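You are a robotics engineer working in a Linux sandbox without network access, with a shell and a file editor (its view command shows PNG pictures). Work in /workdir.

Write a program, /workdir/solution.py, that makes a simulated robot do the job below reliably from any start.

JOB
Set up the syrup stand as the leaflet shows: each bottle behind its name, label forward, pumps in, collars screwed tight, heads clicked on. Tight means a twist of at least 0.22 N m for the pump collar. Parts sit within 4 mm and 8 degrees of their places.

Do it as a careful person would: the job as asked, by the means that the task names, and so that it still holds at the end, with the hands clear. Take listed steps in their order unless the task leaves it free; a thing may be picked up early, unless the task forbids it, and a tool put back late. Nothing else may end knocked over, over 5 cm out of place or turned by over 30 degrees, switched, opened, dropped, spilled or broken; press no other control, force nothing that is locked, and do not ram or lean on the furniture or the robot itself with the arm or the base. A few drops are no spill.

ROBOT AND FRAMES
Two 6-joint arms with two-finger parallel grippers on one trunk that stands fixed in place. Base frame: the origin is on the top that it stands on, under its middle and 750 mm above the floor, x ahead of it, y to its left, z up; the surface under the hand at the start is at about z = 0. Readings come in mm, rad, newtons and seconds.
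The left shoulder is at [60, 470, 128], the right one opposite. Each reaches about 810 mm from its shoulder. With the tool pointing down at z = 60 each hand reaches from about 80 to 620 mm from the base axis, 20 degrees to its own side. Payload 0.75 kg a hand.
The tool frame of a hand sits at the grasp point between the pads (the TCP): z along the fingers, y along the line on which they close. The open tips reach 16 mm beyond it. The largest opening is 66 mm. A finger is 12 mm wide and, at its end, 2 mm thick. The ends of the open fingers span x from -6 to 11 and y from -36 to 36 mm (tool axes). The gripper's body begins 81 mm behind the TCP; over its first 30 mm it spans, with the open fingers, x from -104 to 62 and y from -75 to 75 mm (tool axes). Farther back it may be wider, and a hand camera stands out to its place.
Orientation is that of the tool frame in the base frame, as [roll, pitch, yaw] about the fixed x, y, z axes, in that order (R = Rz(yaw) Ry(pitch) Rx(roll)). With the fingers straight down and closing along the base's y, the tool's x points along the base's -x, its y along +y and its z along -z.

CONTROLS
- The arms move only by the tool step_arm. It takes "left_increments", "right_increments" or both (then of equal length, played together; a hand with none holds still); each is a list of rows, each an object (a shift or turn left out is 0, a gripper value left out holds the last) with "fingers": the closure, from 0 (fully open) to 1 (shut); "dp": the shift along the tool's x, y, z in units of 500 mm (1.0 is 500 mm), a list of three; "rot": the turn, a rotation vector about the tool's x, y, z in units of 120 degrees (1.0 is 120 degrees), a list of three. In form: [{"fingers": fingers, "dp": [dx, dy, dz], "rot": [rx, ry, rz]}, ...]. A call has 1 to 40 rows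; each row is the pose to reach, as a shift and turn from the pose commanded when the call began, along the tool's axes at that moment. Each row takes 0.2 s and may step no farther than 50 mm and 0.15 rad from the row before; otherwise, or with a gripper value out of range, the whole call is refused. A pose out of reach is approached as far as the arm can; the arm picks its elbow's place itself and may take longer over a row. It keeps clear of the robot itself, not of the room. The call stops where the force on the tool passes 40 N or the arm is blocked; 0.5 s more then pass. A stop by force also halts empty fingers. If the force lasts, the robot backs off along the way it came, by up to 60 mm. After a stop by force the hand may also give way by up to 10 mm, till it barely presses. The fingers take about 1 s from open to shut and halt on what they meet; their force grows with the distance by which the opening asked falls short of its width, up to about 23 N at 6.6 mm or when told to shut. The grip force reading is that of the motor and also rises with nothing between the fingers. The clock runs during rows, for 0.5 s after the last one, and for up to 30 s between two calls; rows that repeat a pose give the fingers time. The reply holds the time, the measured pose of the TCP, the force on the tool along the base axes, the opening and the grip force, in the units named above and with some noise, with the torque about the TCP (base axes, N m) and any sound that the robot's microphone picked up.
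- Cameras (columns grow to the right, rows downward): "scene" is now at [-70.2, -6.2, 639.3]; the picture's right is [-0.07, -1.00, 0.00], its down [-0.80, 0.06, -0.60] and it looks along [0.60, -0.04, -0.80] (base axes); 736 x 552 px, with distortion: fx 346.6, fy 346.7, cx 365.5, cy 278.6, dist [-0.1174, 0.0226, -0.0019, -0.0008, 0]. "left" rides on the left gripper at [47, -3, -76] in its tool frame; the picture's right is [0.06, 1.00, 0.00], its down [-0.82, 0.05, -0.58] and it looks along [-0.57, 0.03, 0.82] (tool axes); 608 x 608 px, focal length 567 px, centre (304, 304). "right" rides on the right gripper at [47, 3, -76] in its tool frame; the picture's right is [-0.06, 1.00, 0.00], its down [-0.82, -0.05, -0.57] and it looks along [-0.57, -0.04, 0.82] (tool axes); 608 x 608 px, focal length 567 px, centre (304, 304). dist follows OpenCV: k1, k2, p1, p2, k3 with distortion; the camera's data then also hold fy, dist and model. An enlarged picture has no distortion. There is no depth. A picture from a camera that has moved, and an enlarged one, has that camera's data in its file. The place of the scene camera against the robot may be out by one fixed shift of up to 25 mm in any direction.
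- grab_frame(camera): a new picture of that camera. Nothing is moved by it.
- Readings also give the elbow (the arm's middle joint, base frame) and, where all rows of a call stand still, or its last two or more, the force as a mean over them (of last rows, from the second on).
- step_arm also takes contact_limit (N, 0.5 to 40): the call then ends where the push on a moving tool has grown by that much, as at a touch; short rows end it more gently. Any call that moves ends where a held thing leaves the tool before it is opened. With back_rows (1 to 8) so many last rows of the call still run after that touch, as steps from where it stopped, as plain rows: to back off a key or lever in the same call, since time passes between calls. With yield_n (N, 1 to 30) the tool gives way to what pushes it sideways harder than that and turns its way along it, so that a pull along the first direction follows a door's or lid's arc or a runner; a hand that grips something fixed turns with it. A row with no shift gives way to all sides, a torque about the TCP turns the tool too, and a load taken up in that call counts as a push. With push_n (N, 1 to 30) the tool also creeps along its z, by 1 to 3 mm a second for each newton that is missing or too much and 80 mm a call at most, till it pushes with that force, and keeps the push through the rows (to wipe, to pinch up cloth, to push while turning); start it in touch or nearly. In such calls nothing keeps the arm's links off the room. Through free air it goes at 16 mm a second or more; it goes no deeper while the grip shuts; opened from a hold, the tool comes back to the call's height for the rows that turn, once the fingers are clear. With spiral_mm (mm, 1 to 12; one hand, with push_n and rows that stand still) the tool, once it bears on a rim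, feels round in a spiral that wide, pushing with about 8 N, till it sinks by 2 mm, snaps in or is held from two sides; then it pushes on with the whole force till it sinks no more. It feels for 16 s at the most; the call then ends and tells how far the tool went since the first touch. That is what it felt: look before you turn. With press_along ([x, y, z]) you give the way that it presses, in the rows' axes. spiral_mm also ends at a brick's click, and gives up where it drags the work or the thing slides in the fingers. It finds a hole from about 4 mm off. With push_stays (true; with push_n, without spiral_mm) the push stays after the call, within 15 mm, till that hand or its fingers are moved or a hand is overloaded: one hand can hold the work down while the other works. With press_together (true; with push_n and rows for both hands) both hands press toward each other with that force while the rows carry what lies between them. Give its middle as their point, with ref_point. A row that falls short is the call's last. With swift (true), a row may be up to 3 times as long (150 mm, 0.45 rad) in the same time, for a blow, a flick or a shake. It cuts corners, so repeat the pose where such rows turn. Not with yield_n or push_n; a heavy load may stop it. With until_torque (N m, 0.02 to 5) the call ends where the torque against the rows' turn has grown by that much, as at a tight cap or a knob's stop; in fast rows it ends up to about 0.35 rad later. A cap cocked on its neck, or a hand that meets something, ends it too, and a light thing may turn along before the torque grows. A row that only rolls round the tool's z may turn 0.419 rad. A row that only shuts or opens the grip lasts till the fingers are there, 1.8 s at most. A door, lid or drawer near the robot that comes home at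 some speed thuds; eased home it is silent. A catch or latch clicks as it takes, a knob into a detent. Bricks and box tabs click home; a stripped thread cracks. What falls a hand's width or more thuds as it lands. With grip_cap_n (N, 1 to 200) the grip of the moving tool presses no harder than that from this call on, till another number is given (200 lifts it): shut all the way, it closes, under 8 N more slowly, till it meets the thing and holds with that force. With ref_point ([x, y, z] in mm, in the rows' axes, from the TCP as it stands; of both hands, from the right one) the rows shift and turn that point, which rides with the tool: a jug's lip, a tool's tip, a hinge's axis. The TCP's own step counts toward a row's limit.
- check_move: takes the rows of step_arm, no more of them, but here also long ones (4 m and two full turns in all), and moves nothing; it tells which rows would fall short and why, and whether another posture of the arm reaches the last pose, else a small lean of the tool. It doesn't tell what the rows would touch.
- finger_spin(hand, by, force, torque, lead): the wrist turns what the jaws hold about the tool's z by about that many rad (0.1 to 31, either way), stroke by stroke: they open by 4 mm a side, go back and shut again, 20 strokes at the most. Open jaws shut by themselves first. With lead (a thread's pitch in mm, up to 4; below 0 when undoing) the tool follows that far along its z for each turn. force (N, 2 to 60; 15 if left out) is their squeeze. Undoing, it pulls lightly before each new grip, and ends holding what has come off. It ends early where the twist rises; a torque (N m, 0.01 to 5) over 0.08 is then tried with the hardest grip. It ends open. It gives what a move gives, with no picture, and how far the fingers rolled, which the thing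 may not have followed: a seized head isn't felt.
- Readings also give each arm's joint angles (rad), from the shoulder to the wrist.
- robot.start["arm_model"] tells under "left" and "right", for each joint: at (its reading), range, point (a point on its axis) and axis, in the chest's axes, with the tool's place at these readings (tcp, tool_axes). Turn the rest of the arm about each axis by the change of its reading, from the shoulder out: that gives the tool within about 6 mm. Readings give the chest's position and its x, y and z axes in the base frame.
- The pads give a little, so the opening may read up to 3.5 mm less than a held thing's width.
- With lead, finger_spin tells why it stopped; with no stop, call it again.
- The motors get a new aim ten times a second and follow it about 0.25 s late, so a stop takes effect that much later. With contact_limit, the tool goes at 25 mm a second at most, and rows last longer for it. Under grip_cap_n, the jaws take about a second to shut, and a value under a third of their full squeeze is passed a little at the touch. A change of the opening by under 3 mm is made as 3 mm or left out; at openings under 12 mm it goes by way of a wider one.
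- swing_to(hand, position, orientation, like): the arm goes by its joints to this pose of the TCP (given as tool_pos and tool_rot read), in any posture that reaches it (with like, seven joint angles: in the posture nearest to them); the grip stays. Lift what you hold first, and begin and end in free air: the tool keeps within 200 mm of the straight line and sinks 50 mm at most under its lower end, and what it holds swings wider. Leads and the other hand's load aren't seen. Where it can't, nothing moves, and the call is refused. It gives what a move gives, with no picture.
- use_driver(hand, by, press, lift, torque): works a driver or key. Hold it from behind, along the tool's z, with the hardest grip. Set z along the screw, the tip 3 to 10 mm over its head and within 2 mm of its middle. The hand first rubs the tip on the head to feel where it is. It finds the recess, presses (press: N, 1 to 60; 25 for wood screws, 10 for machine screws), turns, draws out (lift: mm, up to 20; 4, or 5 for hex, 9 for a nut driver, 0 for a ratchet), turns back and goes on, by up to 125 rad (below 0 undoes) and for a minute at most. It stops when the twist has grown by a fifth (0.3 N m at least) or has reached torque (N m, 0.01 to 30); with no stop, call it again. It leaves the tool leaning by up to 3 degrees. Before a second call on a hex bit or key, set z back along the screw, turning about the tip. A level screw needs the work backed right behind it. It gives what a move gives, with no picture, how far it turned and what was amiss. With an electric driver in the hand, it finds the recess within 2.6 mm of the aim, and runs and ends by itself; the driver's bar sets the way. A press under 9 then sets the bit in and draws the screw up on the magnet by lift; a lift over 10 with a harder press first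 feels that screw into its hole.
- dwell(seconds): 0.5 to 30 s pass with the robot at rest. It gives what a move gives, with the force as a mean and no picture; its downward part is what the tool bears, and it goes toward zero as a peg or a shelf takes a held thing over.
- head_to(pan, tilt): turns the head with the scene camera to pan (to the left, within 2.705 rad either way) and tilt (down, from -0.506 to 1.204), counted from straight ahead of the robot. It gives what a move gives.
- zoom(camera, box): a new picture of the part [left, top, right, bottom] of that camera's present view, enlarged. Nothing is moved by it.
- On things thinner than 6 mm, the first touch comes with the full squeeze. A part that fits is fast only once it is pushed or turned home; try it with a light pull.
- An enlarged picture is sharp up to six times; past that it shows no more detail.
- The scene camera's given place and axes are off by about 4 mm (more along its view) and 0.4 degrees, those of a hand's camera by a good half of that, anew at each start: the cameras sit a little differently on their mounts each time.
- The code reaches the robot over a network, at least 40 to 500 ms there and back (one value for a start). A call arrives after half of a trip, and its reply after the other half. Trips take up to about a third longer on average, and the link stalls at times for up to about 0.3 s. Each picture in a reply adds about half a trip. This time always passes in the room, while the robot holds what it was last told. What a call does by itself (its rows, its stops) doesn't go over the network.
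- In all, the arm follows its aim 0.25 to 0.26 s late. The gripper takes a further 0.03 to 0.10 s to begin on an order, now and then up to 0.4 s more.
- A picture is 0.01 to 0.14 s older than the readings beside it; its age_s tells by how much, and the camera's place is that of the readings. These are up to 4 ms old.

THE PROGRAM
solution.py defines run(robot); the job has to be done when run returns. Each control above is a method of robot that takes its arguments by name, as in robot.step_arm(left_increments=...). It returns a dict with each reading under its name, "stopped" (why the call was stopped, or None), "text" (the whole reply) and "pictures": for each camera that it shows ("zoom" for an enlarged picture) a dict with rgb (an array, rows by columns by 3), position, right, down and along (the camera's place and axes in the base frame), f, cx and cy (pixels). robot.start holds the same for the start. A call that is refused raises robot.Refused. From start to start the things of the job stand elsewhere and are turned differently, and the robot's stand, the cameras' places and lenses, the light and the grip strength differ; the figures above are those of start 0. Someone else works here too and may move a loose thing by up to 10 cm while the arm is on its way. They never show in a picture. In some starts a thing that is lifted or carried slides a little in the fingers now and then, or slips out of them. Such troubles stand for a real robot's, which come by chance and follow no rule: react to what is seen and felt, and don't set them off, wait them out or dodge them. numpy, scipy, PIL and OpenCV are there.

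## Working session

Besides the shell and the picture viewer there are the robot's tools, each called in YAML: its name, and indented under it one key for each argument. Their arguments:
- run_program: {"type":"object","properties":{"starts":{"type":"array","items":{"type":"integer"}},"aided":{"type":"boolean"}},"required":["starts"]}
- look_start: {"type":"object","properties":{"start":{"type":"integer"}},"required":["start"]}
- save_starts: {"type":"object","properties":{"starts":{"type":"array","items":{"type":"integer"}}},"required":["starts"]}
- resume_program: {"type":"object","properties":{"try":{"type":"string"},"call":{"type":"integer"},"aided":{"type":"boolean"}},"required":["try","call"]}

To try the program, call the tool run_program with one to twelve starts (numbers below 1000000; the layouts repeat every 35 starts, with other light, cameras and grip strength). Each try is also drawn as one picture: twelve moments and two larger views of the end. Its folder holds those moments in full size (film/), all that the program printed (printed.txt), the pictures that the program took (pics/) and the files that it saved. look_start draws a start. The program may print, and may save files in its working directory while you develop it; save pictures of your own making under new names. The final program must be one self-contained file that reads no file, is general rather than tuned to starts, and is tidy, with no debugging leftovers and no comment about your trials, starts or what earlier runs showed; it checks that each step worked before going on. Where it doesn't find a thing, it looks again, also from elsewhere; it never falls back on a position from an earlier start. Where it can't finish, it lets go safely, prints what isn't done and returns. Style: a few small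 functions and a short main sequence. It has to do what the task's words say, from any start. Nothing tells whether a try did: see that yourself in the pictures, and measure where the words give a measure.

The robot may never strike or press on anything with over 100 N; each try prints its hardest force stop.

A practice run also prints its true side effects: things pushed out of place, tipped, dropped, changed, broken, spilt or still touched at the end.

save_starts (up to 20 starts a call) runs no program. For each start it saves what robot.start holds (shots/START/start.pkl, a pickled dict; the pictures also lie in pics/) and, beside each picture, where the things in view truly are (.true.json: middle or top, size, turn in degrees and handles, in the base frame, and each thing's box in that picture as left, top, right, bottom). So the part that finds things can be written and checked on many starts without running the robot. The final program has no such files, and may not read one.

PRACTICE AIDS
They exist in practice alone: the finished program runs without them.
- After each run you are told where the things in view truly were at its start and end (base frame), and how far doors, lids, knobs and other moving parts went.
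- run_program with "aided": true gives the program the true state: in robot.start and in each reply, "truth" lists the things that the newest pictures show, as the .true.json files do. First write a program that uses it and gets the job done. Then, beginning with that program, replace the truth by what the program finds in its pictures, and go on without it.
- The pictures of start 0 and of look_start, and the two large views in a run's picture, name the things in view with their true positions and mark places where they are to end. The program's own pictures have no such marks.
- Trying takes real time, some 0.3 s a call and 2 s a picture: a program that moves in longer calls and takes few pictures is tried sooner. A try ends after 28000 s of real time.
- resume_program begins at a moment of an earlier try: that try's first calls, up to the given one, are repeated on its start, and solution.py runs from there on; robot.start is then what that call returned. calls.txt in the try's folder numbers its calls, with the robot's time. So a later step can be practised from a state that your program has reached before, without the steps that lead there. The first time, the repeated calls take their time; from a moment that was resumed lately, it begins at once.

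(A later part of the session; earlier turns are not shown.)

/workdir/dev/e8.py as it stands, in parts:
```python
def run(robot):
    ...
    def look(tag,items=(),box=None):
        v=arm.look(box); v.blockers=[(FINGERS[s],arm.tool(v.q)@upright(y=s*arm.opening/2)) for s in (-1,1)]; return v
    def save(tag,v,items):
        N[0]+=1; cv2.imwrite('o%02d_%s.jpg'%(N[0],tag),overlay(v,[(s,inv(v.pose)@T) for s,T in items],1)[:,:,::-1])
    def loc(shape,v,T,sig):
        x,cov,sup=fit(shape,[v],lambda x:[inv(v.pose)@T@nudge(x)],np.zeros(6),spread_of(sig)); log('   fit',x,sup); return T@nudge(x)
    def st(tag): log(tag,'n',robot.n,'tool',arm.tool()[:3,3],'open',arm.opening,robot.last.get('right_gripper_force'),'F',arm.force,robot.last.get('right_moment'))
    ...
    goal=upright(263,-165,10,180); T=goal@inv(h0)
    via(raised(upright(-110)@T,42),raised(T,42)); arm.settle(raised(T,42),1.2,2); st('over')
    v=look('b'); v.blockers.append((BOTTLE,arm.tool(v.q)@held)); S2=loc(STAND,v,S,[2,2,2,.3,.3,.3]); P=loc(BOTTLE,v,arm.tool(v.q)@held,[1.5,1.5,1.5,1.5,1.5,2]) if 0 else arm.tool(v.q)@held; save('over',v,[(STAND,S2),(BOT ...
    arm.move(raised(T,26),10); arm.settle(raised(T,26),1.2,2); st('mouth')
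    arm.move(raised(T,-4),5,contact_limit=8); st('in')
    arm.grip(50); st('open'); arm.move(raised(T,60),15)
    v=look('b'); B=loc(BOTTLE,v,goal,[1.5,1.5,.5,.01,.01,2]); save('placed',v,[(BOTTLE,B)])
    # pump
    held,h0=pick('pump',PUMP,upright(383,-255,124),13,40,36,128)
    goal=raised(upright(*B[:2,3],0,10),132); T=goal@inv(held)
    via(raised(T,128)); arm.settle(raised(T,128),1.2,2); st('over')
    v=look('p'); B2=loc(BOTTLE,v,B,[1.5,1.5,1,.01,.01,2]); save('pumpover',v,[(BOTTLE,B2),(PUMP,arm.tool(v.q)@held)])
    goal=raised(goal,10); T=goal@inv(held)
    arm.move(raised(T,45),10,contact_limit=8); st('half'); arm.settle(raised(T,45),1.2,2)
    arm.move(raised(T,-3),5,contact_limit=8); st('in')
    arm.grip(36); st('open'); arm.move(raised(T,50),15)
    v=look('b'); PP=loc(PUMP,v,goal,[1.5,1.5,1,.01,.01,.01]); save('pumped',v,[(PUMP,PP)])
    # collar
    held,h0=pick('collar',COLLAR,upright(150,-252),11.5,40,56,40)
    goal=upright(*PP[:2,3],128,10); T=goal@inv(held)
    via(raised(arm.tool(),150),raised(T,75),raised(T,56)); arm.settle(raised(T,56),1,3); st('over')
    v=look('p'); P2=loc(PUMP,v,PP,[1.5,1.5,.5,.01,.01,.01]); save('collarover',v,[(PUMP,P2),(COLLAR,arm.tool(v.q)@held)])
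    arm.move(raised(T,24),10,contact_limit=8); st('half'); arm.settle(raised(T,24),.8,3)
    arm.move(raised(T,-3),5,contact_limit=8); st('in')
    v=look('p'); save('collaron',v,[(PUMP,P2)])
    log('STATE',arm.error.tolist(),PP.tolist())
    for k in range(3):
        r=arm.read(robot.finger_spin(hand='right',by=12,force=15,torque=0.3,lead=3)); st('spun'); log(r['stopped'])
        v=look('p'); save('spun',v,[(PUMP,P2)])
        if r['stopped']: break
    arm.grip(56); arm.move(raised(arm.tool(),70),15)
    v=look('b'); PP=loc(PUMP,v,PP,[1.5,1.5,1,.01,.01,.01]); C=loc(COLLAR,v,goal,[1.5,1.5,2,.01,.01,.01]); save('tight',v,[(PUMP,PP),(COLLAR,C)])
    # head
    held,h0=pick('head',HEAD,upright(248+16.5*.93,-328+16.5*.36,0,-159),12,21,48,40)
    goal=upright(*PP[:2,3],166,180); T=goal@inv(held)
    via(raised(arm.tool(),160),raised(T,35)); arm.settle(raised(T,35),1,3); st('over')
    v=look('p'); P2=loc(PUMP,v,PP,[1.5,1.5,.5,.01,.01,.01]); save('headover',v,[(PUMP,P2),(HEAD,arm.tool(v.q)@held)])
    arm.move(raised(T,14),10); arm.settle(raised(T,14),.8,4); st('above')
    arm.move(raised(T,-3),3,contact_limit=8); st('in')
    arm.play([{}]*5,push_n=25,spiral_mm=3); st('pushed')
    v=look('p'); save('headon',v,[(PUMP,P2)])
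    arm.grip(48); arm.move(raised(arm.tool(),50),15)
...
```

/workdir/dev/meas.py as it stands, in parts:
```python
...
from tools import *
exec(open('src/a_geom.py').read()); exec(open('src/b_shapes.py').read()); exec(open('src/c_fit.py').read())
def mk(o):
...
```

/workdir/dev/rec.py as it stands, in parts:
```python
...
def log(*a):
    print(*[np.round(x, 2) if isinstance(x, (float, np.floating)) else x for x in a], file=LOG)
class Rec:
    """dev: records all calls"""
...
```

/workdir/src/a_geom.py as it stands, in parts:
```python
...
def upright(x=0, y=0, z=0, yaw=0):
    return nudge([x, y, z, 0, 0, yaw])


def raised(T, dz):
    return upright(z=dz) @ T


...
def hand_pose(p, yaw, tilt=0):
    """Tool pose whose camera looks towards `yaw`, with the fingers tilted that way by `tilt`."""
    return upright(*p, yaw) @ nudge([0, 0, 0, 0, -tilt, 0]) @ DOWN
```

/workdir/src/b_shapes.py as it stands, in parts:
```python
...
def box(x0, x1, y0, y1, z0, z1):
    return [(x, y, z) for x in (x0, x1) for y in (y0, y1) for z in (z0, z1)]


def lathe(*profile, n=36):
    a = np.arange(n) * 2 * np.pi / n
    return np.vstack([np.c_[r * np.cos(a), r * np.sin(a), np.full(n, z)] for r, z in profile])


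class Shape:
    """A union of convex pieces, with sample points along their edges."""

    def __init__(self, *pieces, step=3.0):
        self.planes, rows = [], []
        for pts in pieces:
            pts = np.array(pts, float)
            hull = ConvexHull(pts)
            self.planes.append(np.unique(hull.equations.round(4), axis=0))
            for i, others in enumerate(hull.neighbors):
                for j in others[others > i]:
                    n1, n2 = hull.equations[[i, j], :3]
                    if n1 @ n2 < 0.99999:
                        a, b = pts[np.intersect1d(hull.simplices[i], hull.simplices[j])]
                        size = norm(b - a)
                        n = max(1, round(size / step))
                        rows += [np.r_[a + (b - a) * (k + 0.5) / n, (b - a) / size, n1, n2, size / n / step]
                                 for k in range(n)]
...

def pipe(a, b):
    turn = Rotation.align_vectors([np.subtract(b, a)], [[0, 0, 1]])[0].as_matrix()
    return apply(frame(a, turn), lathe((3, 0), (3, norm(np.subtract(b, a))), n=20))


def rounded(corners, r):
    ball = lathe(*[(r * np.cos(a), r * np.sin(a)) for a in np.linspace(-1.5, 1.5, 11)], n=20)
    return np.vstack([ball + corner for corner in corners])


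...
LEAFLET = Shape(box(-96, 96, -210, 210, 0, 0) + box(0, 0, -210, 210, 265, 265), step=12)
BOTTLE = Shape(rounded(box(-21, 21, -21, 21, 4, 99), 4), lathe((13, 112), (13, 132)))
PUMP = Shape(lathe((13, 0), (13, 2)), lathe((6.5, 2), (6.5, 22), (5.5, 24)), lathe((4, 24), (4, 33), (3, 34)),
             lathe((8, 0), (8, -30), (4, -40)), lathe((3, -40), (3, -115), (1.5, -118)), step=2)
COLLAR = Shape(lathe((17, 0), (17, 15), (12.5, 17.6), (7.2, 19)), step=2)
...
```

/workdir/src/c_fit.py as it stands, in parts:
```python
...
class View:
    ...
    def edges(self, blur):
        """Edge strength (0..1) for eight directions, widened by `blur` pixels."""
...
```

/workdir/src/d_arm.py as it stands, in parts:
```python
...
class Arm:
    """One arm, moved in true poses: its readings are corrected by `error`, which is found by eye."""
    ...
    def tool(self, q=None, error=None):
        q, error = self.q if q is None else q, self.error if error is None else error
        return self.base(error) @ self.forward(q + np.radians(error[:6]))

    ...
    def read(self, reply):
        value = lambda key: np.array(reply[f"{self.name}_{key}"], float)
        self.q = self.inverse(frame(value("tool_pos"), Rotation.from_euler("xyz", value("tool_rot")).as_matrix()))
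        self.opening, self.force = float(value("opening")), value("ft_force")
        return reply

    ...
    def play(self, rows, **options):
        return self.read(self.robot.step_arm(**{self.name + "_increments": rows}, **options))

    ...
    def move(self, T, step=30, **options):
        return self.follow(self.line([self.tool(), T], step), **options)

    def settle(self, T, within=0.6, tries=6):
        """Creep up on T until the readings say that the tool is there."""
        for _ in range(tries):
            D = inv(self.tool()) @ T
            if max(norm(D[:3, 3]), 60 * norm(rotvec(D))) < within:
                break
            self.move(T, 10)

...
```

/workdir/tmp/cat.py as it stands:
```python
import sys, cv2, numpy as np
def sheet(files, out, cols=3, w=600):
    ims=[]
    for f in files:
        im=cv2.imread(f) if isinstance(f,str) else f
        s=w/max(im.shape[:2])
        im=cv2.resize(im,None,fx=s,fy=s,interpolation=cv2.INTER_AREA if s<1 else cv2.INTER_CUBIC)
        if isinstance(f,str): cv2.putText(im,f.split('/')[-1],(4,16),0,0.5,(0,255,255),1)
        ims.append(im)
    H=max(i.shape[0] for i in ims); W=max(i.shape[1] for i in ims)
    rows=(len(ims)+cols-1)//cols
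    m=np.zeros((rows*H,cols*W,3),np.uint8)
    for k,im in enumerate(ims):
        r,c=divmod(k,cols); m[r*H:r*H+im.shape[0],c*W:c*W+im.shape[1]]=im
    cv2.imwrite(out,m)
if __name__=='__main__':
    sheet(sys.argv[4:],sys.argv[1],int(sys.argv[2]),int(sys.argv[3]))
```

```bash
cd /workdir; cut -c1-330 runs/014_start37/log.txt; ls runs/014_start37
```

```text
0.76 [ 0.31 -0.31 -0.19  1.82 -1.57 -0.44  0.03 -0.17  0.06 -0.04  0.   -0.02 -1.   -2.5  -3.79  0.03 -0.01  0.01]
0.84 [ 0.1  -0.28 -0.23  1.71 -1.58 -0.61  0.65  0.48  0.55 -0.11  0.12  0.04 -1.65 -2.74 -4.02  0.01 -0.04  0.  ]
0.9 [ 0.05  0.12 -0.44  1.54 -1.79 -0.65  0.7   0.83  0.7  -0.12  0.08  0.01 -4.03 -4.   -2.94  0.11  0.06  0.  ]
0.77 [-0.05  0.26 -0.22  1.47 -1.88 -0.75  0.3  -0.32  1.68 -0.18  0.11  0.04 -4.69 -2.68 -0.45  0.28  0.09 -0.  ]
0.84 [-0.27  0.18 -0.1   1.44 -1.89 -0.95 -0.24 -0.23  0.92 -0.22  0.16  0.07 -5.46 -1.1  -1.04  0.3   0.06 -0.01]
0.87 [-0.25  0.23 -0.09  1.43 -1.93 -0.92 -0.29  0.01  1.17 -0.15  0.17  0.09 -5.56 -1.4  -1.22  0.37 -0.04 -0.01]
   fit [-0.56 -0.13 -0.22  0.   -0.    1.32] 0.6
at n 17 tool [115.95   8.85 128.36] open 50.0 0.0 F [0.9 2.1 3.4] [-0.26, 0.13, 0.01]
shut n 18 tool [115.65   9.34 130.04] open 25.9 32.5 F [ 0.5 -1.9  5.3] [-0.06, 0.02, 0.06]
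up n 19 tool [115.71   8.29 171.38] open 25.9 32.2 F [-0.2 -4.4 -8.7] [0.28, 0.0, -0.01]
   fit [-2.02 -5.63 -0.82 -2.36  0.32 -0.89] 0.48
over n 22 tool [ 263.15 -164.67  182.68] open 25.9 31.5 F [-5.4 -6.6 -8.6] [0.28, -0.11, -0.01]
   fit [-0.19  0.3   0.18  0.01  0.   -0.05] 0.84
mouth n 24 tool [ 262.68 -164.02  167.11] open 25.9 31.6 F [ 0.4 -0.1 -1.2] [-0.27, 0.05, 0.03]
      [25 step_arm t=58] stopped in row 10 (right hand): the force on the tool changed by as much as was asked; the commanded pose now lies on the row's line, as far along as the tool got
in n 25 tool [ 263.75 -164.17  139.52] open 25.9 31.9 F [-1.1 -2.1 -0.9] [0.18, -0.19, 0.01]
open n 26 tool [ 263.75 -164.07  139.52] open 49.9 0.1 F [0.1 0.1 0.5] [-0.09, 0.11, -0.02]
   fit [-0.07 -0.67 -0.11 -0.   -0.   -0.99] 0.81
   fit [ 0.66  0.15 -0.31  0.   -0.   -0.33] 0.53
at n 34 tool [ 384.05 -254.34  144.22] open 35.9 0.1 F [-5.  -3.9 -2.2] [0.14, -0.21, 0.03]
shut n 35 tool [ 384.17 -254.25  144.34] open 11.6 31.6 F [-4.6 -1.7  0.1] [-0.02, -0.13, 0.06]
up n 36 tool [ 384.2  -255.39  272.4 ] open 11.6 32.3 F [-6.5 -4.  -4.3] [0.18, -0.24, 0.02]
   fit [ 0.73 -0.16  0.03  0.13  0.32 -0.  ] 0.74
over n 40 tool [ 261.96 -162.12  279.83] open 11.6 32.1 F [1.4 0.1 3.4] [-0.13, -0.02, 0.03]
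   fit [ 4.04 -1.33 -0.08  0.    0.    2.46] 0.54
      [42 step_arm t=84] stopped in row 3 (right hand): the force on the tool changed by as much as was asked; the commanded pose now lies on the row's line, as far along as the tool got
half n 42 tool [ 262.24 -163.19  273.7 ] open 11.6 31.9 F [-3.1 -5.1 -5.2] [0.22, -0.17, 0.01]
      [43 step_arm t=86] stopped in row 9 (right hand): the force on the tool passed its limit at 44 N (the readings are from after the stop); the commanded pose is now the measured one
      [44 step_arm t=88] stopped in row 6 (right hand): the force on the tool passed its limit at 45 N (the readings are from after the stop); the commanded pose is now the measured one
      [45 step_arm t=90] stopped in row 4 (right hand): the force on the tool changed by as much as was asked; the commanded pose now lies on the row's line, as far along as the tool got
in n 45 tool [ 273.03 -165.19  250.88] open 12.2 32.1 F [-3.4 -5.6 -3.9] [0.16, -0.28, 0.03]
      [46 step_arm t=92] heard: thud
open n 46 tool [ 274.84 -166.59  251.04] open 35.9 0.1 F [1.4 0.4 1.5] [-0.08, 0.05, 0.0]
   fit [-1.72 -0.15 -0.06 -0.   -0.   -0.  ] 0.39
   fit [ 0.3  -0.31  0.64  0.   -0.   -0.14] 0.88
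at n 53 tool [ 150.56 -252.8    20.74] open 55.9 0.1 F [-0.3  0.8  3.4] [-0.21, 0.19, -0.03]
shut n 54 tool [ 150.57 -253.39   19.6 ] open 32.7 31.6 F [-0.9  0.   2.6] [-0.28, 0.05, 0.05]
up n 55 tool [ 150.73 -253.55   59.37] open 32.7 32.2 F [-0.5  0.8 -5.7] [0.23, -0.09, 0.02]
   fit [ 1.17 -1.04  0.46  0.52 -0.04  0.11] 0.86
over n 57 tool [ 260.33 -164.33  202.22] open 32.7 32.1 F [0.2 0.2 3.1] [-0.27, 0.07, 0.02]
   fit [-1.7  -1.4  -0.17 -0.   -0.   -0.  ] 0.34
half n 59 tool [ 261.34 -164.03  171.32] open 32.7 32.0 F [-0.1  1.1  3.7] [-0.17, 0.22, 0.02]
      [61 step_arm t=118] stopped in row 7 (right hand): the force on the tool changed by as much as was asked; the commanded pose now lies on the row's line, as far along as the tool got
in n 61 tool [ 261.27 -165.79  156.64] open 32.7 32.4 F [-1.  -1.9 -2.9] [0.27, -0.24, 0.01]
STATE [-0.24544043759844134, 0.2329105697462504, -0.08577596044820379, 1.4320069543142848, -1.929391416857452, -0.9160536791104563, -0.28850123371400427, 0.014431414436925472, 1.174967693152871, -0.15205565654152356, 0.17052251567812354, 0.08791759914625824, -5.560194441231614, -1.402073446323115, -1.2201321490768815, 0.36760181
      [63 finger_spin t=180] fingers rolled: 11.868 | strokes: 5
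spun n 63 tool [ 262.28 -164.    158.9 ] open 65.9 0.0 F [2.3 2.6 2.6] [-0.21, 0.14, 0.02]
None
      [65 finger_spin t=230] fingers rolled: 1.012 | strokes: 1 | stopped: the grip shut on nothing
spun n 65 tool [ 264.23 -162.83  166.48] open 0.1 0.0 F [-1.2 -2.6  0.4] [0.01, 0.1, -0.03]
the grip shut on nothing
   fit [ 1.05 -3.68 -0.35  0.    0.   -0.  ] 0.4
   fit [ 1.48 -0.37  4.93  0.   -0.    0.  ] 0.85
   fit [-0.64 -0.53 -0.08 -0.   -0.    0.21] 0.75
      [75 step_arm t=248] stopped in row 3 (right hand): the force on the tool passed its limit at 40 N (the readings are from after the stop); the commanded pose is now the measured one
at n 76 tool [ 265.56 -318.86   25.29] open 47.9 0.0 F [-13.   -6.5  12.5] [1.11, -2.83, -0.11]
shut n 77 tool [ 265.52 -318.44   25.26] open 24.2 31.9 F [-14.5  -7.7  16.2] [0.88, -2.63, -0.09]
up n 78 tool [ 265.45 -319.86   61.05] open 24.2 31.8 F [-0.7  0.3 -5.9] [0.1, -0.24, 0.04]
   fit [-0.38 -1.5   0.11 -0.39  0.32  0.87] 0.76
over n 82 tool [ 265.54 -167.44  225.57] open 24.2 32.1 F [4.4 6.3 0.6] [0.25, -0.18, 0.0]
   fit [-0.4  -0.85  0.01  0.   -0.    0.  ] 0.42
above n 88 tool [ 266.33 -167.06  204.79] open 24.2 31.7 F [-1.8 -2.9 -2.1] [0.15, -0.15, 0.01]
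in n 89 tool [ 265.42 -168.61  190.08] open 24.2 31.6 F [0.8 1.4 3.5] [-0.23, 0.04, -0.01]
      [90 step_arm t=287] the right tool went since the first touch: [0.1, 0.4, -0.1]
pushed n 90 tool [ 265.12 -168.67  175.55] open 24.2 32.0 F [-4.  -5.8 13. ] [-0.29, 0.23, 0.04]
   fit [  0.88   0.79 -14.58  -0.     0.    -1.43] 0.79
calls.txt
film
film.png
log.txt
o01_bottle.jpg
o02_bottleheld.jpg
o03_over.jpg
o04_placed.jpg
o05_pump.jpg
o06_pumpheld.jpg
o07_pumpover.jpg
o08_pumped.jpg
o09_collar.jpg
o10_collarheld.jpg
o11_collarover.jpg
o12_collaron.jpg
o13_spun.jpg
o14_spun.jpg
o15_tight.jpg
o16_head.jpg
o17_headheld.jpg
o18_headover.jpg
o19_headon.jpg
o20_done.jpg
pics
printed.txt
solution.py
```

```bash
cd /workdir/runs/014_start37; python3 ../../tmp/cat.py ../../tmp/a.png 4 380 o01* o02* o03* o04* o05* o06* o07* o09* o11* o12* o15* o17*
```

```text
(no output)
```

View /workdir/tmp/a.png

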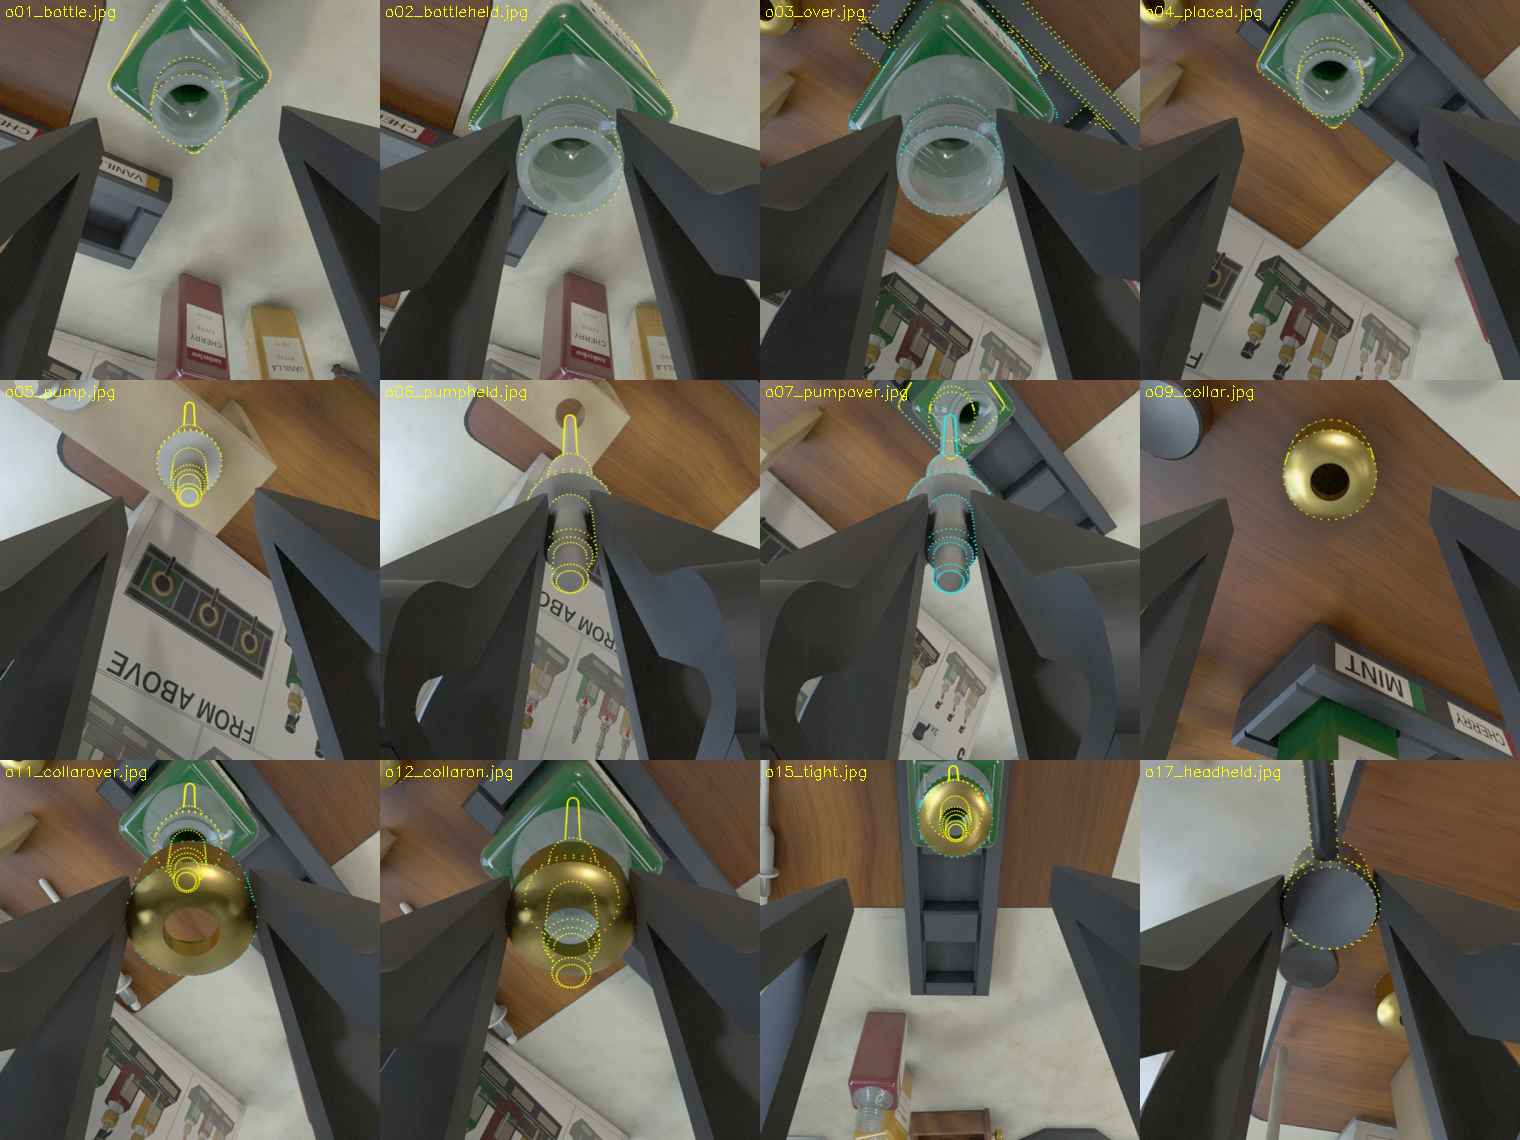

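```bash
cd /workdir; python3 - <<'E'
s=open('src/b_shapes.py').read()
s=s.replace('''    """A union of convex pieces, with sample points along their edges."""

    def __init__(self, *pieces, step=3.0):
        self.planes, rows = [], []
        for pts in pieces:
            pts = np.array(pts, float)
            hull = ConvexHull(pts)
            self.planes.append(np.unique(hull.equations.round(4), axis=0))
''','''    """A union of convex pieces, with sample points along their edges; `glass` pieces hide nothing."""

    def __init__(self, *pieces, glass=(), step=3.0):
        self.planes, rows = [], []
        for pts in (*pieces, *glass):
            pts = np.array(pts, float)
            hull = ConvexHull(pts)
            if len(self.planes) < len(pieces):
                self.planes.append(np.unique(hull.equations.round(4), axis=0))
''')
s=s.replace("BOTTLE = Shape(rounded(box(-21, 21, -21, 21, 4, 99), 4), lathe((13, 112), (13, 132)))",
"""BOTTLE = Shape(rounded(box(-21, 21, -21, 21, 4, 99), 4),
               glass=[ring(13, 132), ring(9, 132), ring(20.5, 103.2), ring(9, 103.2)])""")
s=s.replace("def pipe(","def ring(r, z):\n    return lathe((r, z), (0, z - 0.05))\n\n\ndef pipe(")
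open('src/b_shapes.py','w').write(s)
E
ls runs/014_start37/pics | head -40; cat runs/014_start37/pics/007_right.json | head -c 900; ls runs/014_start37/film
```

```text
000_left.json
000_left.png
000_right.json
000_right.png
000_scene.json
000_scene.png
002_right.json
002_right.png
005_right.json
005_right.png
007_right.json
007_right.png
010_right.json
010_right.png
012_right.json
012_right.png
015_right.json
015_right.png
019_right.json
019_right.png
025_right.json
025_right.png
029_right.json
029_right.png
035_right.json
035_right.png
039_right.json
039_right.png
047_right.json
047_right.png
052_right.json
052_right.png
061_right.json
061_right.png
065_right.json
065_right.png
071_right.json
071_right.png
073_right.json
073_right.png
{"position": [118.6, -231.1, 270.2], "right": [-0.6544, 0.7548, -0.0453], "down": [0.6085, 0.5613, 0.5611], "along": [0.4489, 0.3395, -0.8265], "f": 567.2, "cx": 304.0, "cy": 304.0, "age_s": 0.122}00_0s.png
01_20s.png
02_39s.png
03_52s.png
04_66s.png
05_77s.png
06_88s.png
07_100s.png
08_115s.png
09_230s.png
10_257s.png
11_291s.png
```

```bash
cd /workdir; python3 - <<'E'
s=open('dev/e8.py').read()
s=s.replace("goal=raised(upright(*B[:2,3],0,10),132); T=goal@inv(held)","goal=upright(*B[:2,3],142,10); T=goal@inv(held)")
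s=s.replace("    goal=raised(goal,10); T=goal@inv(held)\n","")
s=s.replace("13,40,36,128)","13,40,36,148)")
s=s.replace("""    for k in range(3):
        r=arm.read(robot.finger_spin(hand='right',by=12,force=15,torque=0.3,lead=3)); st('spun'); log(r['stopped'])
        v=look('p'); save('spun',v,[(PUMP,P2)])
        if r['stopped']: break
""","""    for k in range(5):
        r=arm.read(robot.finger_spin(hand='right',by=7,force=15,torque=0.3,lead=3)); st('spun'); log(r['stopped'])
        v=look('p'); C=loc(COLLAR,v,upright(*PP[:2,3],133),[1,1,4,1,1,.01]); log('collar',C[:3,3]); save('spun',v,[(COLLAR,C)])
        if r['stopped'] or 'stopped:' in r['text']: break
        G=hand_pose(C[:3,3]+[0,0,19.5],50); arm.move(G); arm.settle(G,1,3); st('again')
""")
s=s.replace("upright(248+16.5*.93,-328+16.5*.36,0,-159),12,21,48,40","upright(166.4,-308.5,0,-70),12,110,48,40")
open('dev/e8.py','w').write(s)
E
cat src/a_geom.py src/b_shapes.py src/c_fit.py src/d_arm.py dev/rec.py dev/e8.py > solution.py; df -h . | tail -1; du -sh runs
```

```text
/dev/vda        252G  1.9G   80G   3% /
284M	runs
```

run_program:
  starts: [37]
  aided: true

```text
start 37: the program ran to its end; ended at 347 s after 102 calls; force stops 0; side effects: none; picture: runs/015_start37/film.png
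truly, at the start (base frame, mm): vanilla syrup middle [344.0, 223.0, 66.0], turned -69.0 degrees; dip pump middle [383.0, -255.0, 82.0], turned -90.0 degrees; cherry syrup middle [340.0, 125.0, 66.0], turned -92.0 degrees; dip pump middle [383.0, -310.0, 82.0], turned -90.0 degrees; mint syrup middle [115.0, 9.0, 66.0], turned -105.0 degrees; dip pump middle [383.0, -365.0, 82.0], turned -90.0 degrees; pump collar middle [73.0, -246.0, 10.0], turned -111.0 degrees; pump head middle [172.0, -324.0, 10.0], turned 20.0 degrees; pump collar middle [150.0, -252.0, 10.0], turned -60.0 degrees; pump head middle [248.0, -328.0, 10.0], turned -69.0 degrees; pump collar middle [326.0, -259.0, 10.0], turned -167.0 degrees; pump head middle [314.0, -331.0, 10.0], turned 11.0 degrees; crank middle [391.0, 401.0, 19.0], turned -93.0 degrees; domed thumb nut middle [333.0, 470.0, 10.0], turned -90.0 degrees; mill case middle [313.0, 610.0, 53.0], turned -90.0 degrees; mill leaflet middle [567.0, 610.0, 133.0], turned -90.0 degrees
truly, at the end (base frame, mm): vanilla syrup middle [344.0, 223.0, 66.0], turned -69.0 degrees; dip pump middle [264.0, -165.0, 100.0], turned -165.0 degrees; cherry syrup middle [340.0, 125.0, 66.0], turned -92.0 degrees; dip pump middle [383.0, -310.0, 82.0], turned -90.0 degrees; mint syrup middle [264.0, -164.0, 76.0], turned -90.0 degrees; dip pump middle [383.0, -365.0, 82.0], turned -90.0 degrees; pump collar middle [73.0, -246.0, 10.0], turned -111.0 degrees; pump head middle [247.0, -165.0, 178.0], turned -90.0 degrees; pump collar middle [264.0, -164.0, 140.0], turned 158.0 degrees; pump head middle [248.0, -328.0, 10.0], turned -69.0 degrees; pump collar middle [326.0, -259.0, 10.0], turned -167.0 degrees; pump head middle [314.0, -331.0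, 10.0], turned 11.0 degrees; syrup stand middle [263.0, -80.0, 17.0], turned -90.0 degrees; crank middle [391.0, 401.0, 19.0], turned -93.0 degrees; domed thumb nut middle [333.0, 470.0, 10.0], turned -90.0 degrees; mill case middle [313.0, 610.0, 53.0], turned -90.0 degrees
```

```bash
cd /workdir; tail -n +7 runs/015_start37/log.txt | cut -c1-230 
```

```text
   fit [-0.2   0.03 -0.52 -0.    0.    0.33] 0.55
at n 17 tool [114.63   8.62 128.46] open 50.0 0.1 F [0.1 1.6 3.1] [-0.26, 0.05, -0.03]
shut n 18 tool [115.14   9.02 129.8 ] open 26.0 32.1 F [-2.4 -4.7  6. ] [0.25, 0.0, 0.0]
up n 19 tool [114.91   8.   171.28] open 25.9 31.9 F [ 0.2 -3.2 -9.3] [0.24, 0.03, 0.0]
   fit [-1.13 -0.22 -0.45  0.04 -0.05 -0.01] 0.57
over n 22 tool [ 263.38 -164.49  182.25] open 25.9 31.6 F [-3.3 -7.7 -7.8] [0.22, -0.1, 0.02]
   fit [-0.12  0.44  0.41  0.04  0.06 -0.02] 0.85
mouth n 25 tool [ 262.29 -164.85  165.66] open 25.9 31.9 F [ 1.1  0.6 -1.7] [-0.21, 0.15, -0.02]
      [26 step_arm t=58] stopped in row 9 (right hand): the force on the tool changed by as much as was asked; the commanded pose now lies on the row's line, as far along as the tool got
in n 26 tool [ 262.52 -164.31  139.57] open 25.9 32.4 F [-0.5  0.4  0.6] [0.05, 0.01, -0.02]
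open n 27 tool [ 262.52 -164.31  139.57] open 49.9 0.3 F [0.4 0.9 1. ] [-0.08, 0.09, 0.0]
   fit [ 0.17 -0.97 -0.1  -0.   -0.    0.5 ] 0.63
   fit [ 0.57  0.14 -0.3   0.    0.    0.24] 0.52
at n 34 tool [ 383.54 -254.34  145.38] open 35.9 0.1 F [0.5 0.5 3.7] [-0.12, 0.23, -0.02]
shut n 35 tool [ 383.23 -254.03  144.68] open 11.6 31.9 F [1.7 0.1 5.9] [-0.09, 0.2, -0.01]
up n 36 tool [ 383.77 -254.57  291.8 ] open 11.6 32.3 F [-5.9 -5.  -5.6] [0.19, -0.21, 0.04]
   fit [ 0.24  0.28 -0.34 -0.42  0.4  -0.04] 0.73
over n 38 tool [ 262.08 -164.14  291.81] open 11.6 32.3 F [1.7 3.6 0.7] [-0.05, -0.06, -0.01]
   fit [-0.04  0.21  0.65 -0.   -0.    0.63] 0.73
half n 40 tool [ 261.33 -163.06  209.03] open 11.6 31.9 F [3.3 6.1 2.7] [-0.2, 0.19, -0.03]
      [43 step_arm t=90] stopped in row 13 (right hand): the force on the tool changed by as much as was asked; the commanded pose now lies on the row's line, as far along as the tool got
in n 43 tool [ 262.18 -163.44  163.28] open 11.6 32.2 F [-1.  -1.5 -0.6] [0.07, -0.01, 0.0]
open n 44 tool [ 262.18 -163.54  163.28] open 35.6 0.0 F [2.3 2.  0.5] [-0.02, 0.09, -0.06]
   fit [-1.07  0.35 -0.23  0.    0.    0.  ] 0.57
   fit [ 0.2  -0.43  0.72  0.   -0.   -0.08] 0.89
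at n 51 tool [ 150.04 -253.13   19.38] open 55.5 0.1 F [1.2 1.6 3.2] [-0.27, 0.05, 0.02]
shut n 52 tool [ 149.78 -253.13   18.55] open 32.5 32.2 F [0.3 0.4 6.6] [-0.13, 0.22, -0.03]
up n 53 tool [ 149.92 -252.86   59.79] open 32.5 31.7 F [ 0.   1.  -4.9] [0.26, -0.11, 0.02]
   fit [ 0.8  -0.37  0.5   0.54 -0.17  0.09] 0.92
over n 58 tool [ 260.67 -163.33  201.68] open 32.5 32.2 F [-0.1  0.6 -3.4] [0.18, -0.04, 0.0]
   fit [-0.21 -0.68  0.05 -0.   -0.    0.  ] 0.32
half n 60 tool [ 260.26 -163.45  172.8 ] open 32.5 32.1 F [1.2 0.6 3.6] [-0.25, 0.11, 0.0]
      [62 step_arm t=121] stopped in row 5 (right hand): the force on the tool changed by as much as was asked; the commanded pose now lies on the row's line, as far along as the tool got
in n 62 tool [ 259.87 -165.22  160.03] open 32.5 32.3 F [-1.9 -4.4 -2.6] [0.16, -0.24, 0.03]
STATE [-0.24616803853972638, 0.19439778869153934, -0.03807371162656113, 1.4273260850285256, -1.954327153612049, -0.9254461604728059, -0.26894362313294595, -0.02833196664964155, 1.19580774473227, -0.14776795116443114, 0.16470574507
      [64 finger_spin t=182] fingers rolled: 6.999 | strokes: 4
spun n 64 tool [ 262.36 -165.53  161.42] open 66.0 0.1 F [2.1 2.  0. ] [0.25, -0.07, 0.0]
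None
   fit [ 0.77 -1.72  2.84 -0.05 -0.58  0.  ] 0.86
collar [ 262.49 -165.59  135.84]
again n 68 tool [ 262.8  -165.63  155.54] open 66.0 0.1 F [-3.5 -4.2  0.2] [-0.05, 0.16, 0.0]
      [69 finger_spin t=247] fingers rolled: 6.999 | strokes: 4
spun n 69 tool [ 264.08 -165.03  151.8 ] open 66.0 0.0 F [-2.9 -4.  -0.6] [0.14, -0.18, 0.03]
None
   fit [ 1.14 -1.21 -0.63  0.3  -0.49 -0.  ] 0.83
collar [ 262.85 -165.08  132.37]
again n 74 tool [ 263.31 -164.53  152.87] open 66.0 0.0 F [3.1 4.5 2.4] [-0.04, 0.06, 0.05]
      [75 finger_spin t=284] fingers rolled: 2.007 | strokes: 3 | stopped: the twist at the wrist rose to the torque asked for
spun n 75 tool [ 265.37 -160.05  156.79] open 65.8 0.1 F [-0.2  0.4  0.2] [-0.03, 0.04, 0.0]
the twist at the wrist rose to the torque asked for
   fit [ 1.77 -0.46 -1.26 -0.17 -0.5  -0.  ] 0.85
collar [ 263.49 -164.33  131.74]
   fit [ 1.35 -1.37  0.21  0.   -0.   -0.  ] 0.45
   fit [ 1.54 -0.62  4.39 -0.   -0.    0.  ] 0.91
   fit [-0.12 -0.24  0.13 -0.   -0.    0.48] 0.86
at n 85 tool [ 165.89 -308.81   19.26] open 47.9 0.0 F [1.7 1.  4.4] [-0.24, 0.16, -0.01]
shut n 86 tool [ 166.1  -309.42   18.48] open 22.6 31.9 F [1.3 1.6 4.4] [-0.06, -0.07, 0.05]
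up n 87 tool [ 166.33 -308.95   59.15] open 22.6 32.2 F [ 1.   1.  -6.2] [0.21, -0.11, 0.02]
   fit [ 0.36  0.39  0.07 -0.05  0.3   1.39] 0.75
over n 90 tool [ 262.98 -165.    219.81] open 22.6 32.1 F [4.4 6.6 3.4] [-0.24, 0.12, -0.01]
   fit [-0.4  -3.36  0.03  0.   -0.    0.  ] 0.41
above n 96 tool [ 263.69 -165.03  197.81] open 22.6 31.8 F [ 0.9  2.4 -2.6] [-0.02, 0.07, -0.02]
      [97 step_arm t=324] stopped in row 7 (right hand): the force on the tool changed by as much as was asked; the commanded pose now lies on the row's line, as far along as the tool got
in n 97 tool [ 263.38 -165.01  190.83] open 22.6 32.0 F [-3.3 -4.5 -5.1] [0.29, -0.06, 0.01]
      [98 step_arm t=342] the right tool went since the first touch: [0.1, 1.7, -3.8]
pushed n 98 tool [ 263.44 -162.    186.35] open 22.4 31.6 F [-1.7 -3.4 11.7] [-0.17, 0.1, 0.06]
   fit [-0.6   0.1   2.18 -0.   -0.   -0.57] 0.86
```

```bash
cd /workdir; tail -32 runs/015_start37/calls.txt | cut -c1-150; grep STATE runs/015_start37/log.txt > tmp/state.txt; cd runs/015_start37;  python3 ../../tmp/cat.py ../../tmp/a.png 4 380 o01* o02* o08* o11* o16* o19* o20* o21*
```

```text
71 250.7 s step_arm
72 251.8 s step_arm
73 252.9 s step_arm
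74 254.0 s step_arm
75 284.0 s finger_spin
76 284.2 s grab_frame
77 285.8 s step_arm
78 288.1 s step_arm
79 288.3 s grab_frame
80 296.9 s step_arm
81 298.3 s step_arm
82 298.5 s grab_frame
83 300.7 s step_arm
84 302.0 s step_arm
85 303.1 s step_arm
86 304.6 s step_arm
87 306.5 s step_arm
88 306.7 s grab_frame
89 314.1 s step_arm
90 315.2 s step_arm
91 315.4 s grab_frame
92 317.7 s step_arm
93 318.8 s step_arm
94 319.9 s step_arm
95 321.0 s step_arm
96 322.1 s step_arm
97 324.4 s step_arm
98 341.9 s step_arm
99 342.1 s grab_frame
100 344.6 s step_arm
101 346.7 s step_arm
102 346.9 s grab_frame
```

View /workdir/tmp/a.png

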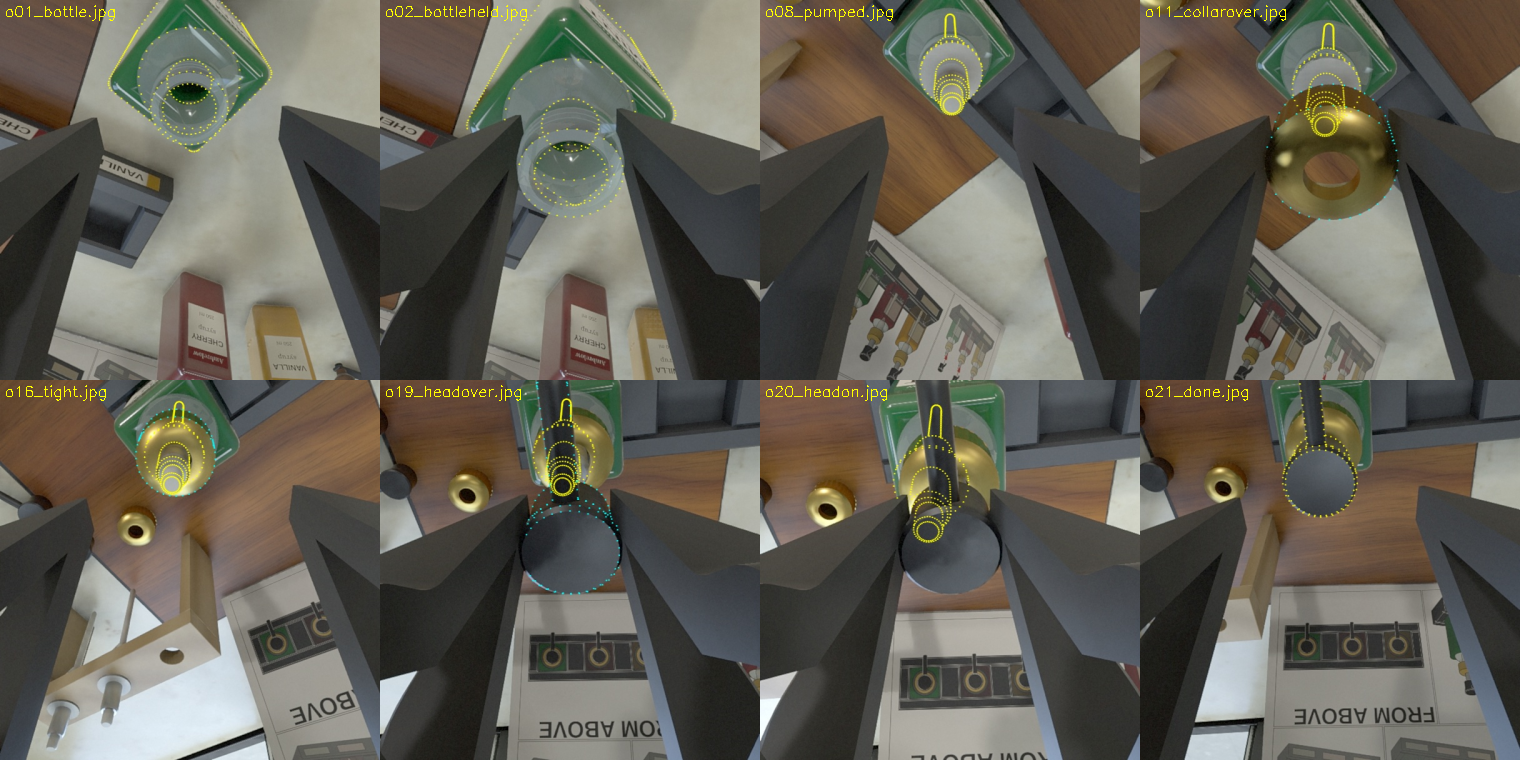

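```bash
cd /workdir; python3 - <<'E'
st=open('tmp/state.txt').read()[6:].strip().split('] [')
import pickle,numpy as np
err=st[0]+']'
code='''
def run(robot):
    log([k for k in robot.start], list(robot.start['pictures']))
    robot=Rec(robot)
    if 'right' not in robot.start['pictures']: robot.start['pictures']=robot.grab_frame(camera='right')['pictures']
    if 'arm_model' not in robot.start: robot.start['arm_model']={'right':{'point':[0,[60,-470,0]]}}
    arm=Arm(robot,'right'); arm.error=np.array(%s)
    def st(tag): log(tag,'n',robot.n,'tool',arm.tool()[:3,3],'open',arm.opening,robot.last.get('right_gripper_force'),'F',arm.force,robot.last.get('right_moment'))
    def dz(d,**k):
        v=arm.tool()[:3,:3].T@[0,0,d]; return arm.play([{'dp':(v/500).tolist()}]*3,**k)
    for k in range(22):
        r=dz(-1.5); st('down')
        if r['stopped'] or arm.force[2]>32: break
    for k in range(14):
        dz(2); st('up')
    arm.look()
''' % err
open('dev/e9.py','w').write(code)
E
cat src/a_geom.py src/b_shapes.py src/c_fit.py src/d_arm.py dev/rec.py dev/e9.py > solution.py
```

```text
(no output)
```

resume_program:
  try: "015_start37"
  call: 96
  aided: true

```text
start 37: the program ran to its end; ended at 370 s after 38 calls; force stops 0; side effects: syrup head is still touched; picture: runs/016_start37/film.png
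truly, at the start (base frame, mm): vanilla syrup middle [344.0, 223.0, 66.0], turned -69.0 degrees; dip pump middle [383.0, -255.0, 82.0], turned -90.0 degrees; cherry syrup middle [340.0, 125.0, 66.0], turned -92.0 degrees; dip pump middle [383.0, -310.0, 82.0], turned -90.0 degrees; mint syrup middle [115.0, 9.0, 66.0], turned -105.0 degrees; dip pump middle [383.0, -365.0, 82.0], turned -90.0 degrees; pump collar middle [73.0, -246.0, 10.0], turned -111.0 degrees; pump head middle [172.0, -324.0, 10.0], turned 20.0 degrees; pump collar middle [150.0, -252.0, 10.0], turned -60.0 degrees; pump head middle [248.0, -328.0, 10.0], turned -69.0 degrees; pump collar middle [326.0, -259.0, 10.0], turned -167.0 degrees; pump head middle [314.0, -331.0, 10.0], turned 11.0 degrees; crank middle [391.0, 401.0, 19.0], turned -93.0 degrees; domed thumb nut middle [333.0, 470.0, 10.0], turned -90.0 degrees; mill case middle [313.0, 610.0, 53.0], turned -90.0 degrees; mill leaflet middle [567.0, 610.0, 133.0], turned -90.0 degrees
truly, at the end (base frame, mm): vanilla syrup middle [344.0, 223.0, 66.0], turned -69.0 degrees; dip pump middle [262.0, -167.0, 110.0], turned -165.0 degrees; cherry syrup middle [340.0, 125.0, 66.0], turned -92.0 degrees; dip pump middle [383.0, -310.0, 82.0], turned -90.0 degrees; mint syrup middle [262.0, -166.0, 86.0], turned -90.0 degrees; dip pump middle [383.0, -365.0, 82.0], turned -90.0 degrees; pump collar middle [73.0, -246.0, 10.0], turned -111.0 degrees; pump head middle [247.0, -168.0, 187.0], turned -89.0 degrees; pump collar middle [263.0, -167.0, 150.0], turned 158.0 degrees; pump head middle [248.0, -328.0, 10.0], turned -69.0 degrees; pump collar middle [326.0, -259.0, 10.0], turned -167.0 degrees; pump head middle [314.0, -331.0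, 10.0], turned 11.0 degrees; syrup stand middle [263.0, -80.0, 17.0], turned -90.0 degrees; crank middle [391.0, 401.0, 19.0], turned -93.0 degrees; domed thumb nut middle [333.0, 470.0, 10.0], turned -90.0 degrees; mill case middle [313.0, 610.0, 53.0], turned -90.0 degrees
```

```bash
cd /workdir; ls runs | tail -1; cut -c1-200 runs/016*/log.txt
```

```text
016_start37
['stopped', 'text', 'clock', 'left_tool_pos', 'left_tool_rot', 'left_ft_force', 'left_moment', 'left_opening', 'left_gripper_force', 'left_joint angles', 'left_elbow', 'right_tool_pos', 'right_tool_ro
down n 2 tool [ 263.99 -164.73  198.22] open 22.6 32.4 F [ 3.1  4.3 -0.2] [-0.22, 0.16, -0.02]
down n 3 tool [ 264.29 -164.34  198.25] open 22.6 32.2 F [4.  5.6 3. ] [-0.16, 0.19, -0.05]
down n 4 tool [ 264.5  -164.43  196.05] open 22.6 31.6 F [4.9 6.7 2.5] [-0.18, 0.18, 0.0]
down n 5 tool [ 264.5  -164.53  194.77] open 22.6 32.2 F [4.2 7.7 2.3] [-0.17, 0.17, 0.01]
down n 6 tool [ 264.61 -164.62  193.87] open 22.6 31.8 F [4.  6.8 2.8] [-0.19, 0.21, -0.02]
down n 7 tool [ 264.61 -164.62  193.67] open 22.6 32.3 F [3.1 5.7 4.3] [-0.21, 0.15, -0.02]
down n 8 tool [ 264.61 -164.52  193.49] open 22.6 32.0 F [2.5 6.9 5.3] [-0.24, 0.14, -0.04]
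down n 9 tool [ 264.4  -164.32  192.71] open 22.6 32.3 F [2.7 5.6 6.3] [-0.23, 0.11, -0.04]
down n 10 tool [ 264.4  -164.32  192.22] open 22.6 32.3 F [2.6 4.8 7.7] [-0.23, 0.17, -0.01]
down n 11 tool [ 264.4  -164.32  191.75] open 22.6 32.1 F [2.2 5.  8. ] [-0.25, 0.17, 0.01]
down n 12 tool [ 264.61 -164.02  191.37] open 22.6 32.4 F [0.8 3.7 9. ] [-0.24, 0.14, -0.01]
down n 13 tool [ 264.31 -164.12  190.58] open 22.6 32.2 F [ 1.4  3.5 10.2] [-0.2, 0.15, 0.02]
down n 14 tool [ 264.21 -164.32  190.31] open 22.6 31.4 F [ 0.7  3.8 11.4] [-0.25, 0.17, -0.02]
down n 15 tool [ 264.1  -164.42  190.12] open 22.6 32.5 F [ 1.1  2.7 11.5] [-0.22, 0.15, -0.04]
down n 16 tool [ 264.32 -164.52  189.66] open 22.6 32.1 F [ 0.5  1.8 13.5] [-0.23, 0.16, -0.02]
down n 17 tool [ 264.32 -164.52  189.48] open 22.6 31.8 F [ 0.   1.7 14.9] [-0.25, 0.16, 0.0]
down n 18 tool [ 264.32 -164.52  189.19] open 22.6 32.1 F [-0.7  0.5 16.3] [-0.24, 0.17, -0.02]
down n 19 tool [ 264.32 -164.22  189.02] open 22.6 32.0 F [-0.6  2.2 17.6] [-0.23, 0.15, -0.02]
down n 20 tool [ 264.42 -164.22  188.24] open 22.4 32.6 F [-1.5 -0.6 17.6] [-0.15, 0.11, -0.01]
down n 21 tool [ 264.53 -164.12  187.95] open 22.3 32.5 F [-1.1  0.4 19.5] [-0.21, 0.21, -0.05]
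down n 22 tool [ 264.43 -164.02  186.78] open 22.2 31.9 F [-0.5  0.8 21.3] [-0.19, 0.2, -0.04]
      [23 step_arm t=351] heard: snap
down n 23 tool [ 264.43 -164.61  183.36] open 22.1 32.0 F [-1.9  1.4 17.2] [-0.22, 0.14, -0.01]
up n 24 tool [ 264.33 -164.61  183.26] open 22.1 31.9 F [-4.3 -4.1 11.9] [0.22, -0.17, -0.03]
up n 25 tool [ 264.03 -164.61  183.25] open 22.1 32.1 F [-3.1 -2.2  8.5] [0.26, -0.23, 0.0]
up n 26 tool [ 264.02 -164.51  183.21] open 22.1 32.2 F [-2.7 -2.5  5.7] [0.27, -0.17, -0.03]
up n 27 tool [ 264.02 -164.8   183.18] open 22.1 32.1 F [-3.5 -3.8  2.6] [0.31, -0.12, 0.02]
up n 28 tool [ 263.71 -165.    183.2 ] open 22.1 32.2 F [-3.7 -4.7 -1.9] [0.3, -0.15, 0.02]
up n 29 tool [ 263.31 -165.7   183.38] open 22.1 31.7 F [-3.1 -3.6 -3.3] [0.3, -0.13, -0.02]
up n 30 tool [ 263.1  -166.39  183.44] open 22.1 32.4 F [-2.6 -6.8 -6.2] [0.31, -0.11, 0.03]
up n 31 tool [ 262.69 -166.89  183.67] open 22.1 32.6 F [-4.3 -6.2 -8.8] [0.26, -0.08, 0.0]
up n 32 tool [ 262.99 -166.8   185.87] open 22.1 32.4 F [-3.7 -6.6 -8.3] [0.2, -0.07, -0.01]
up n 33 tool [ 262.9  -166.6   186.86] open 22.1 32.1 F [-3.6 -5.8 -8. ] [0.25, -0.13, 0.02]
up n 34 tool [ 263.41 -166.81  189.06] open 22.1 32.3 F [-3.3 -5.2 -8.3] [0.21, -0.13, 0.01]
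up n 35 tool [ 263.3  -166.61  190.36] open 22.1 32.3 F [-4.4 -5.9 -8. ] [0.2, -0.1, -0.01]
up n 36 tool [ 263.09 -166.91  191.23] open 22.1 32.4 F [-2.4 -4.8 -9.8] [0.24, -0.15, 0.03]
up n 37 tool [ 263.09 -167.01  192.63] open 22.1 32.3 F [-3.9 -4.2 -9.3] [0.24, -0.15, 0.0]
```

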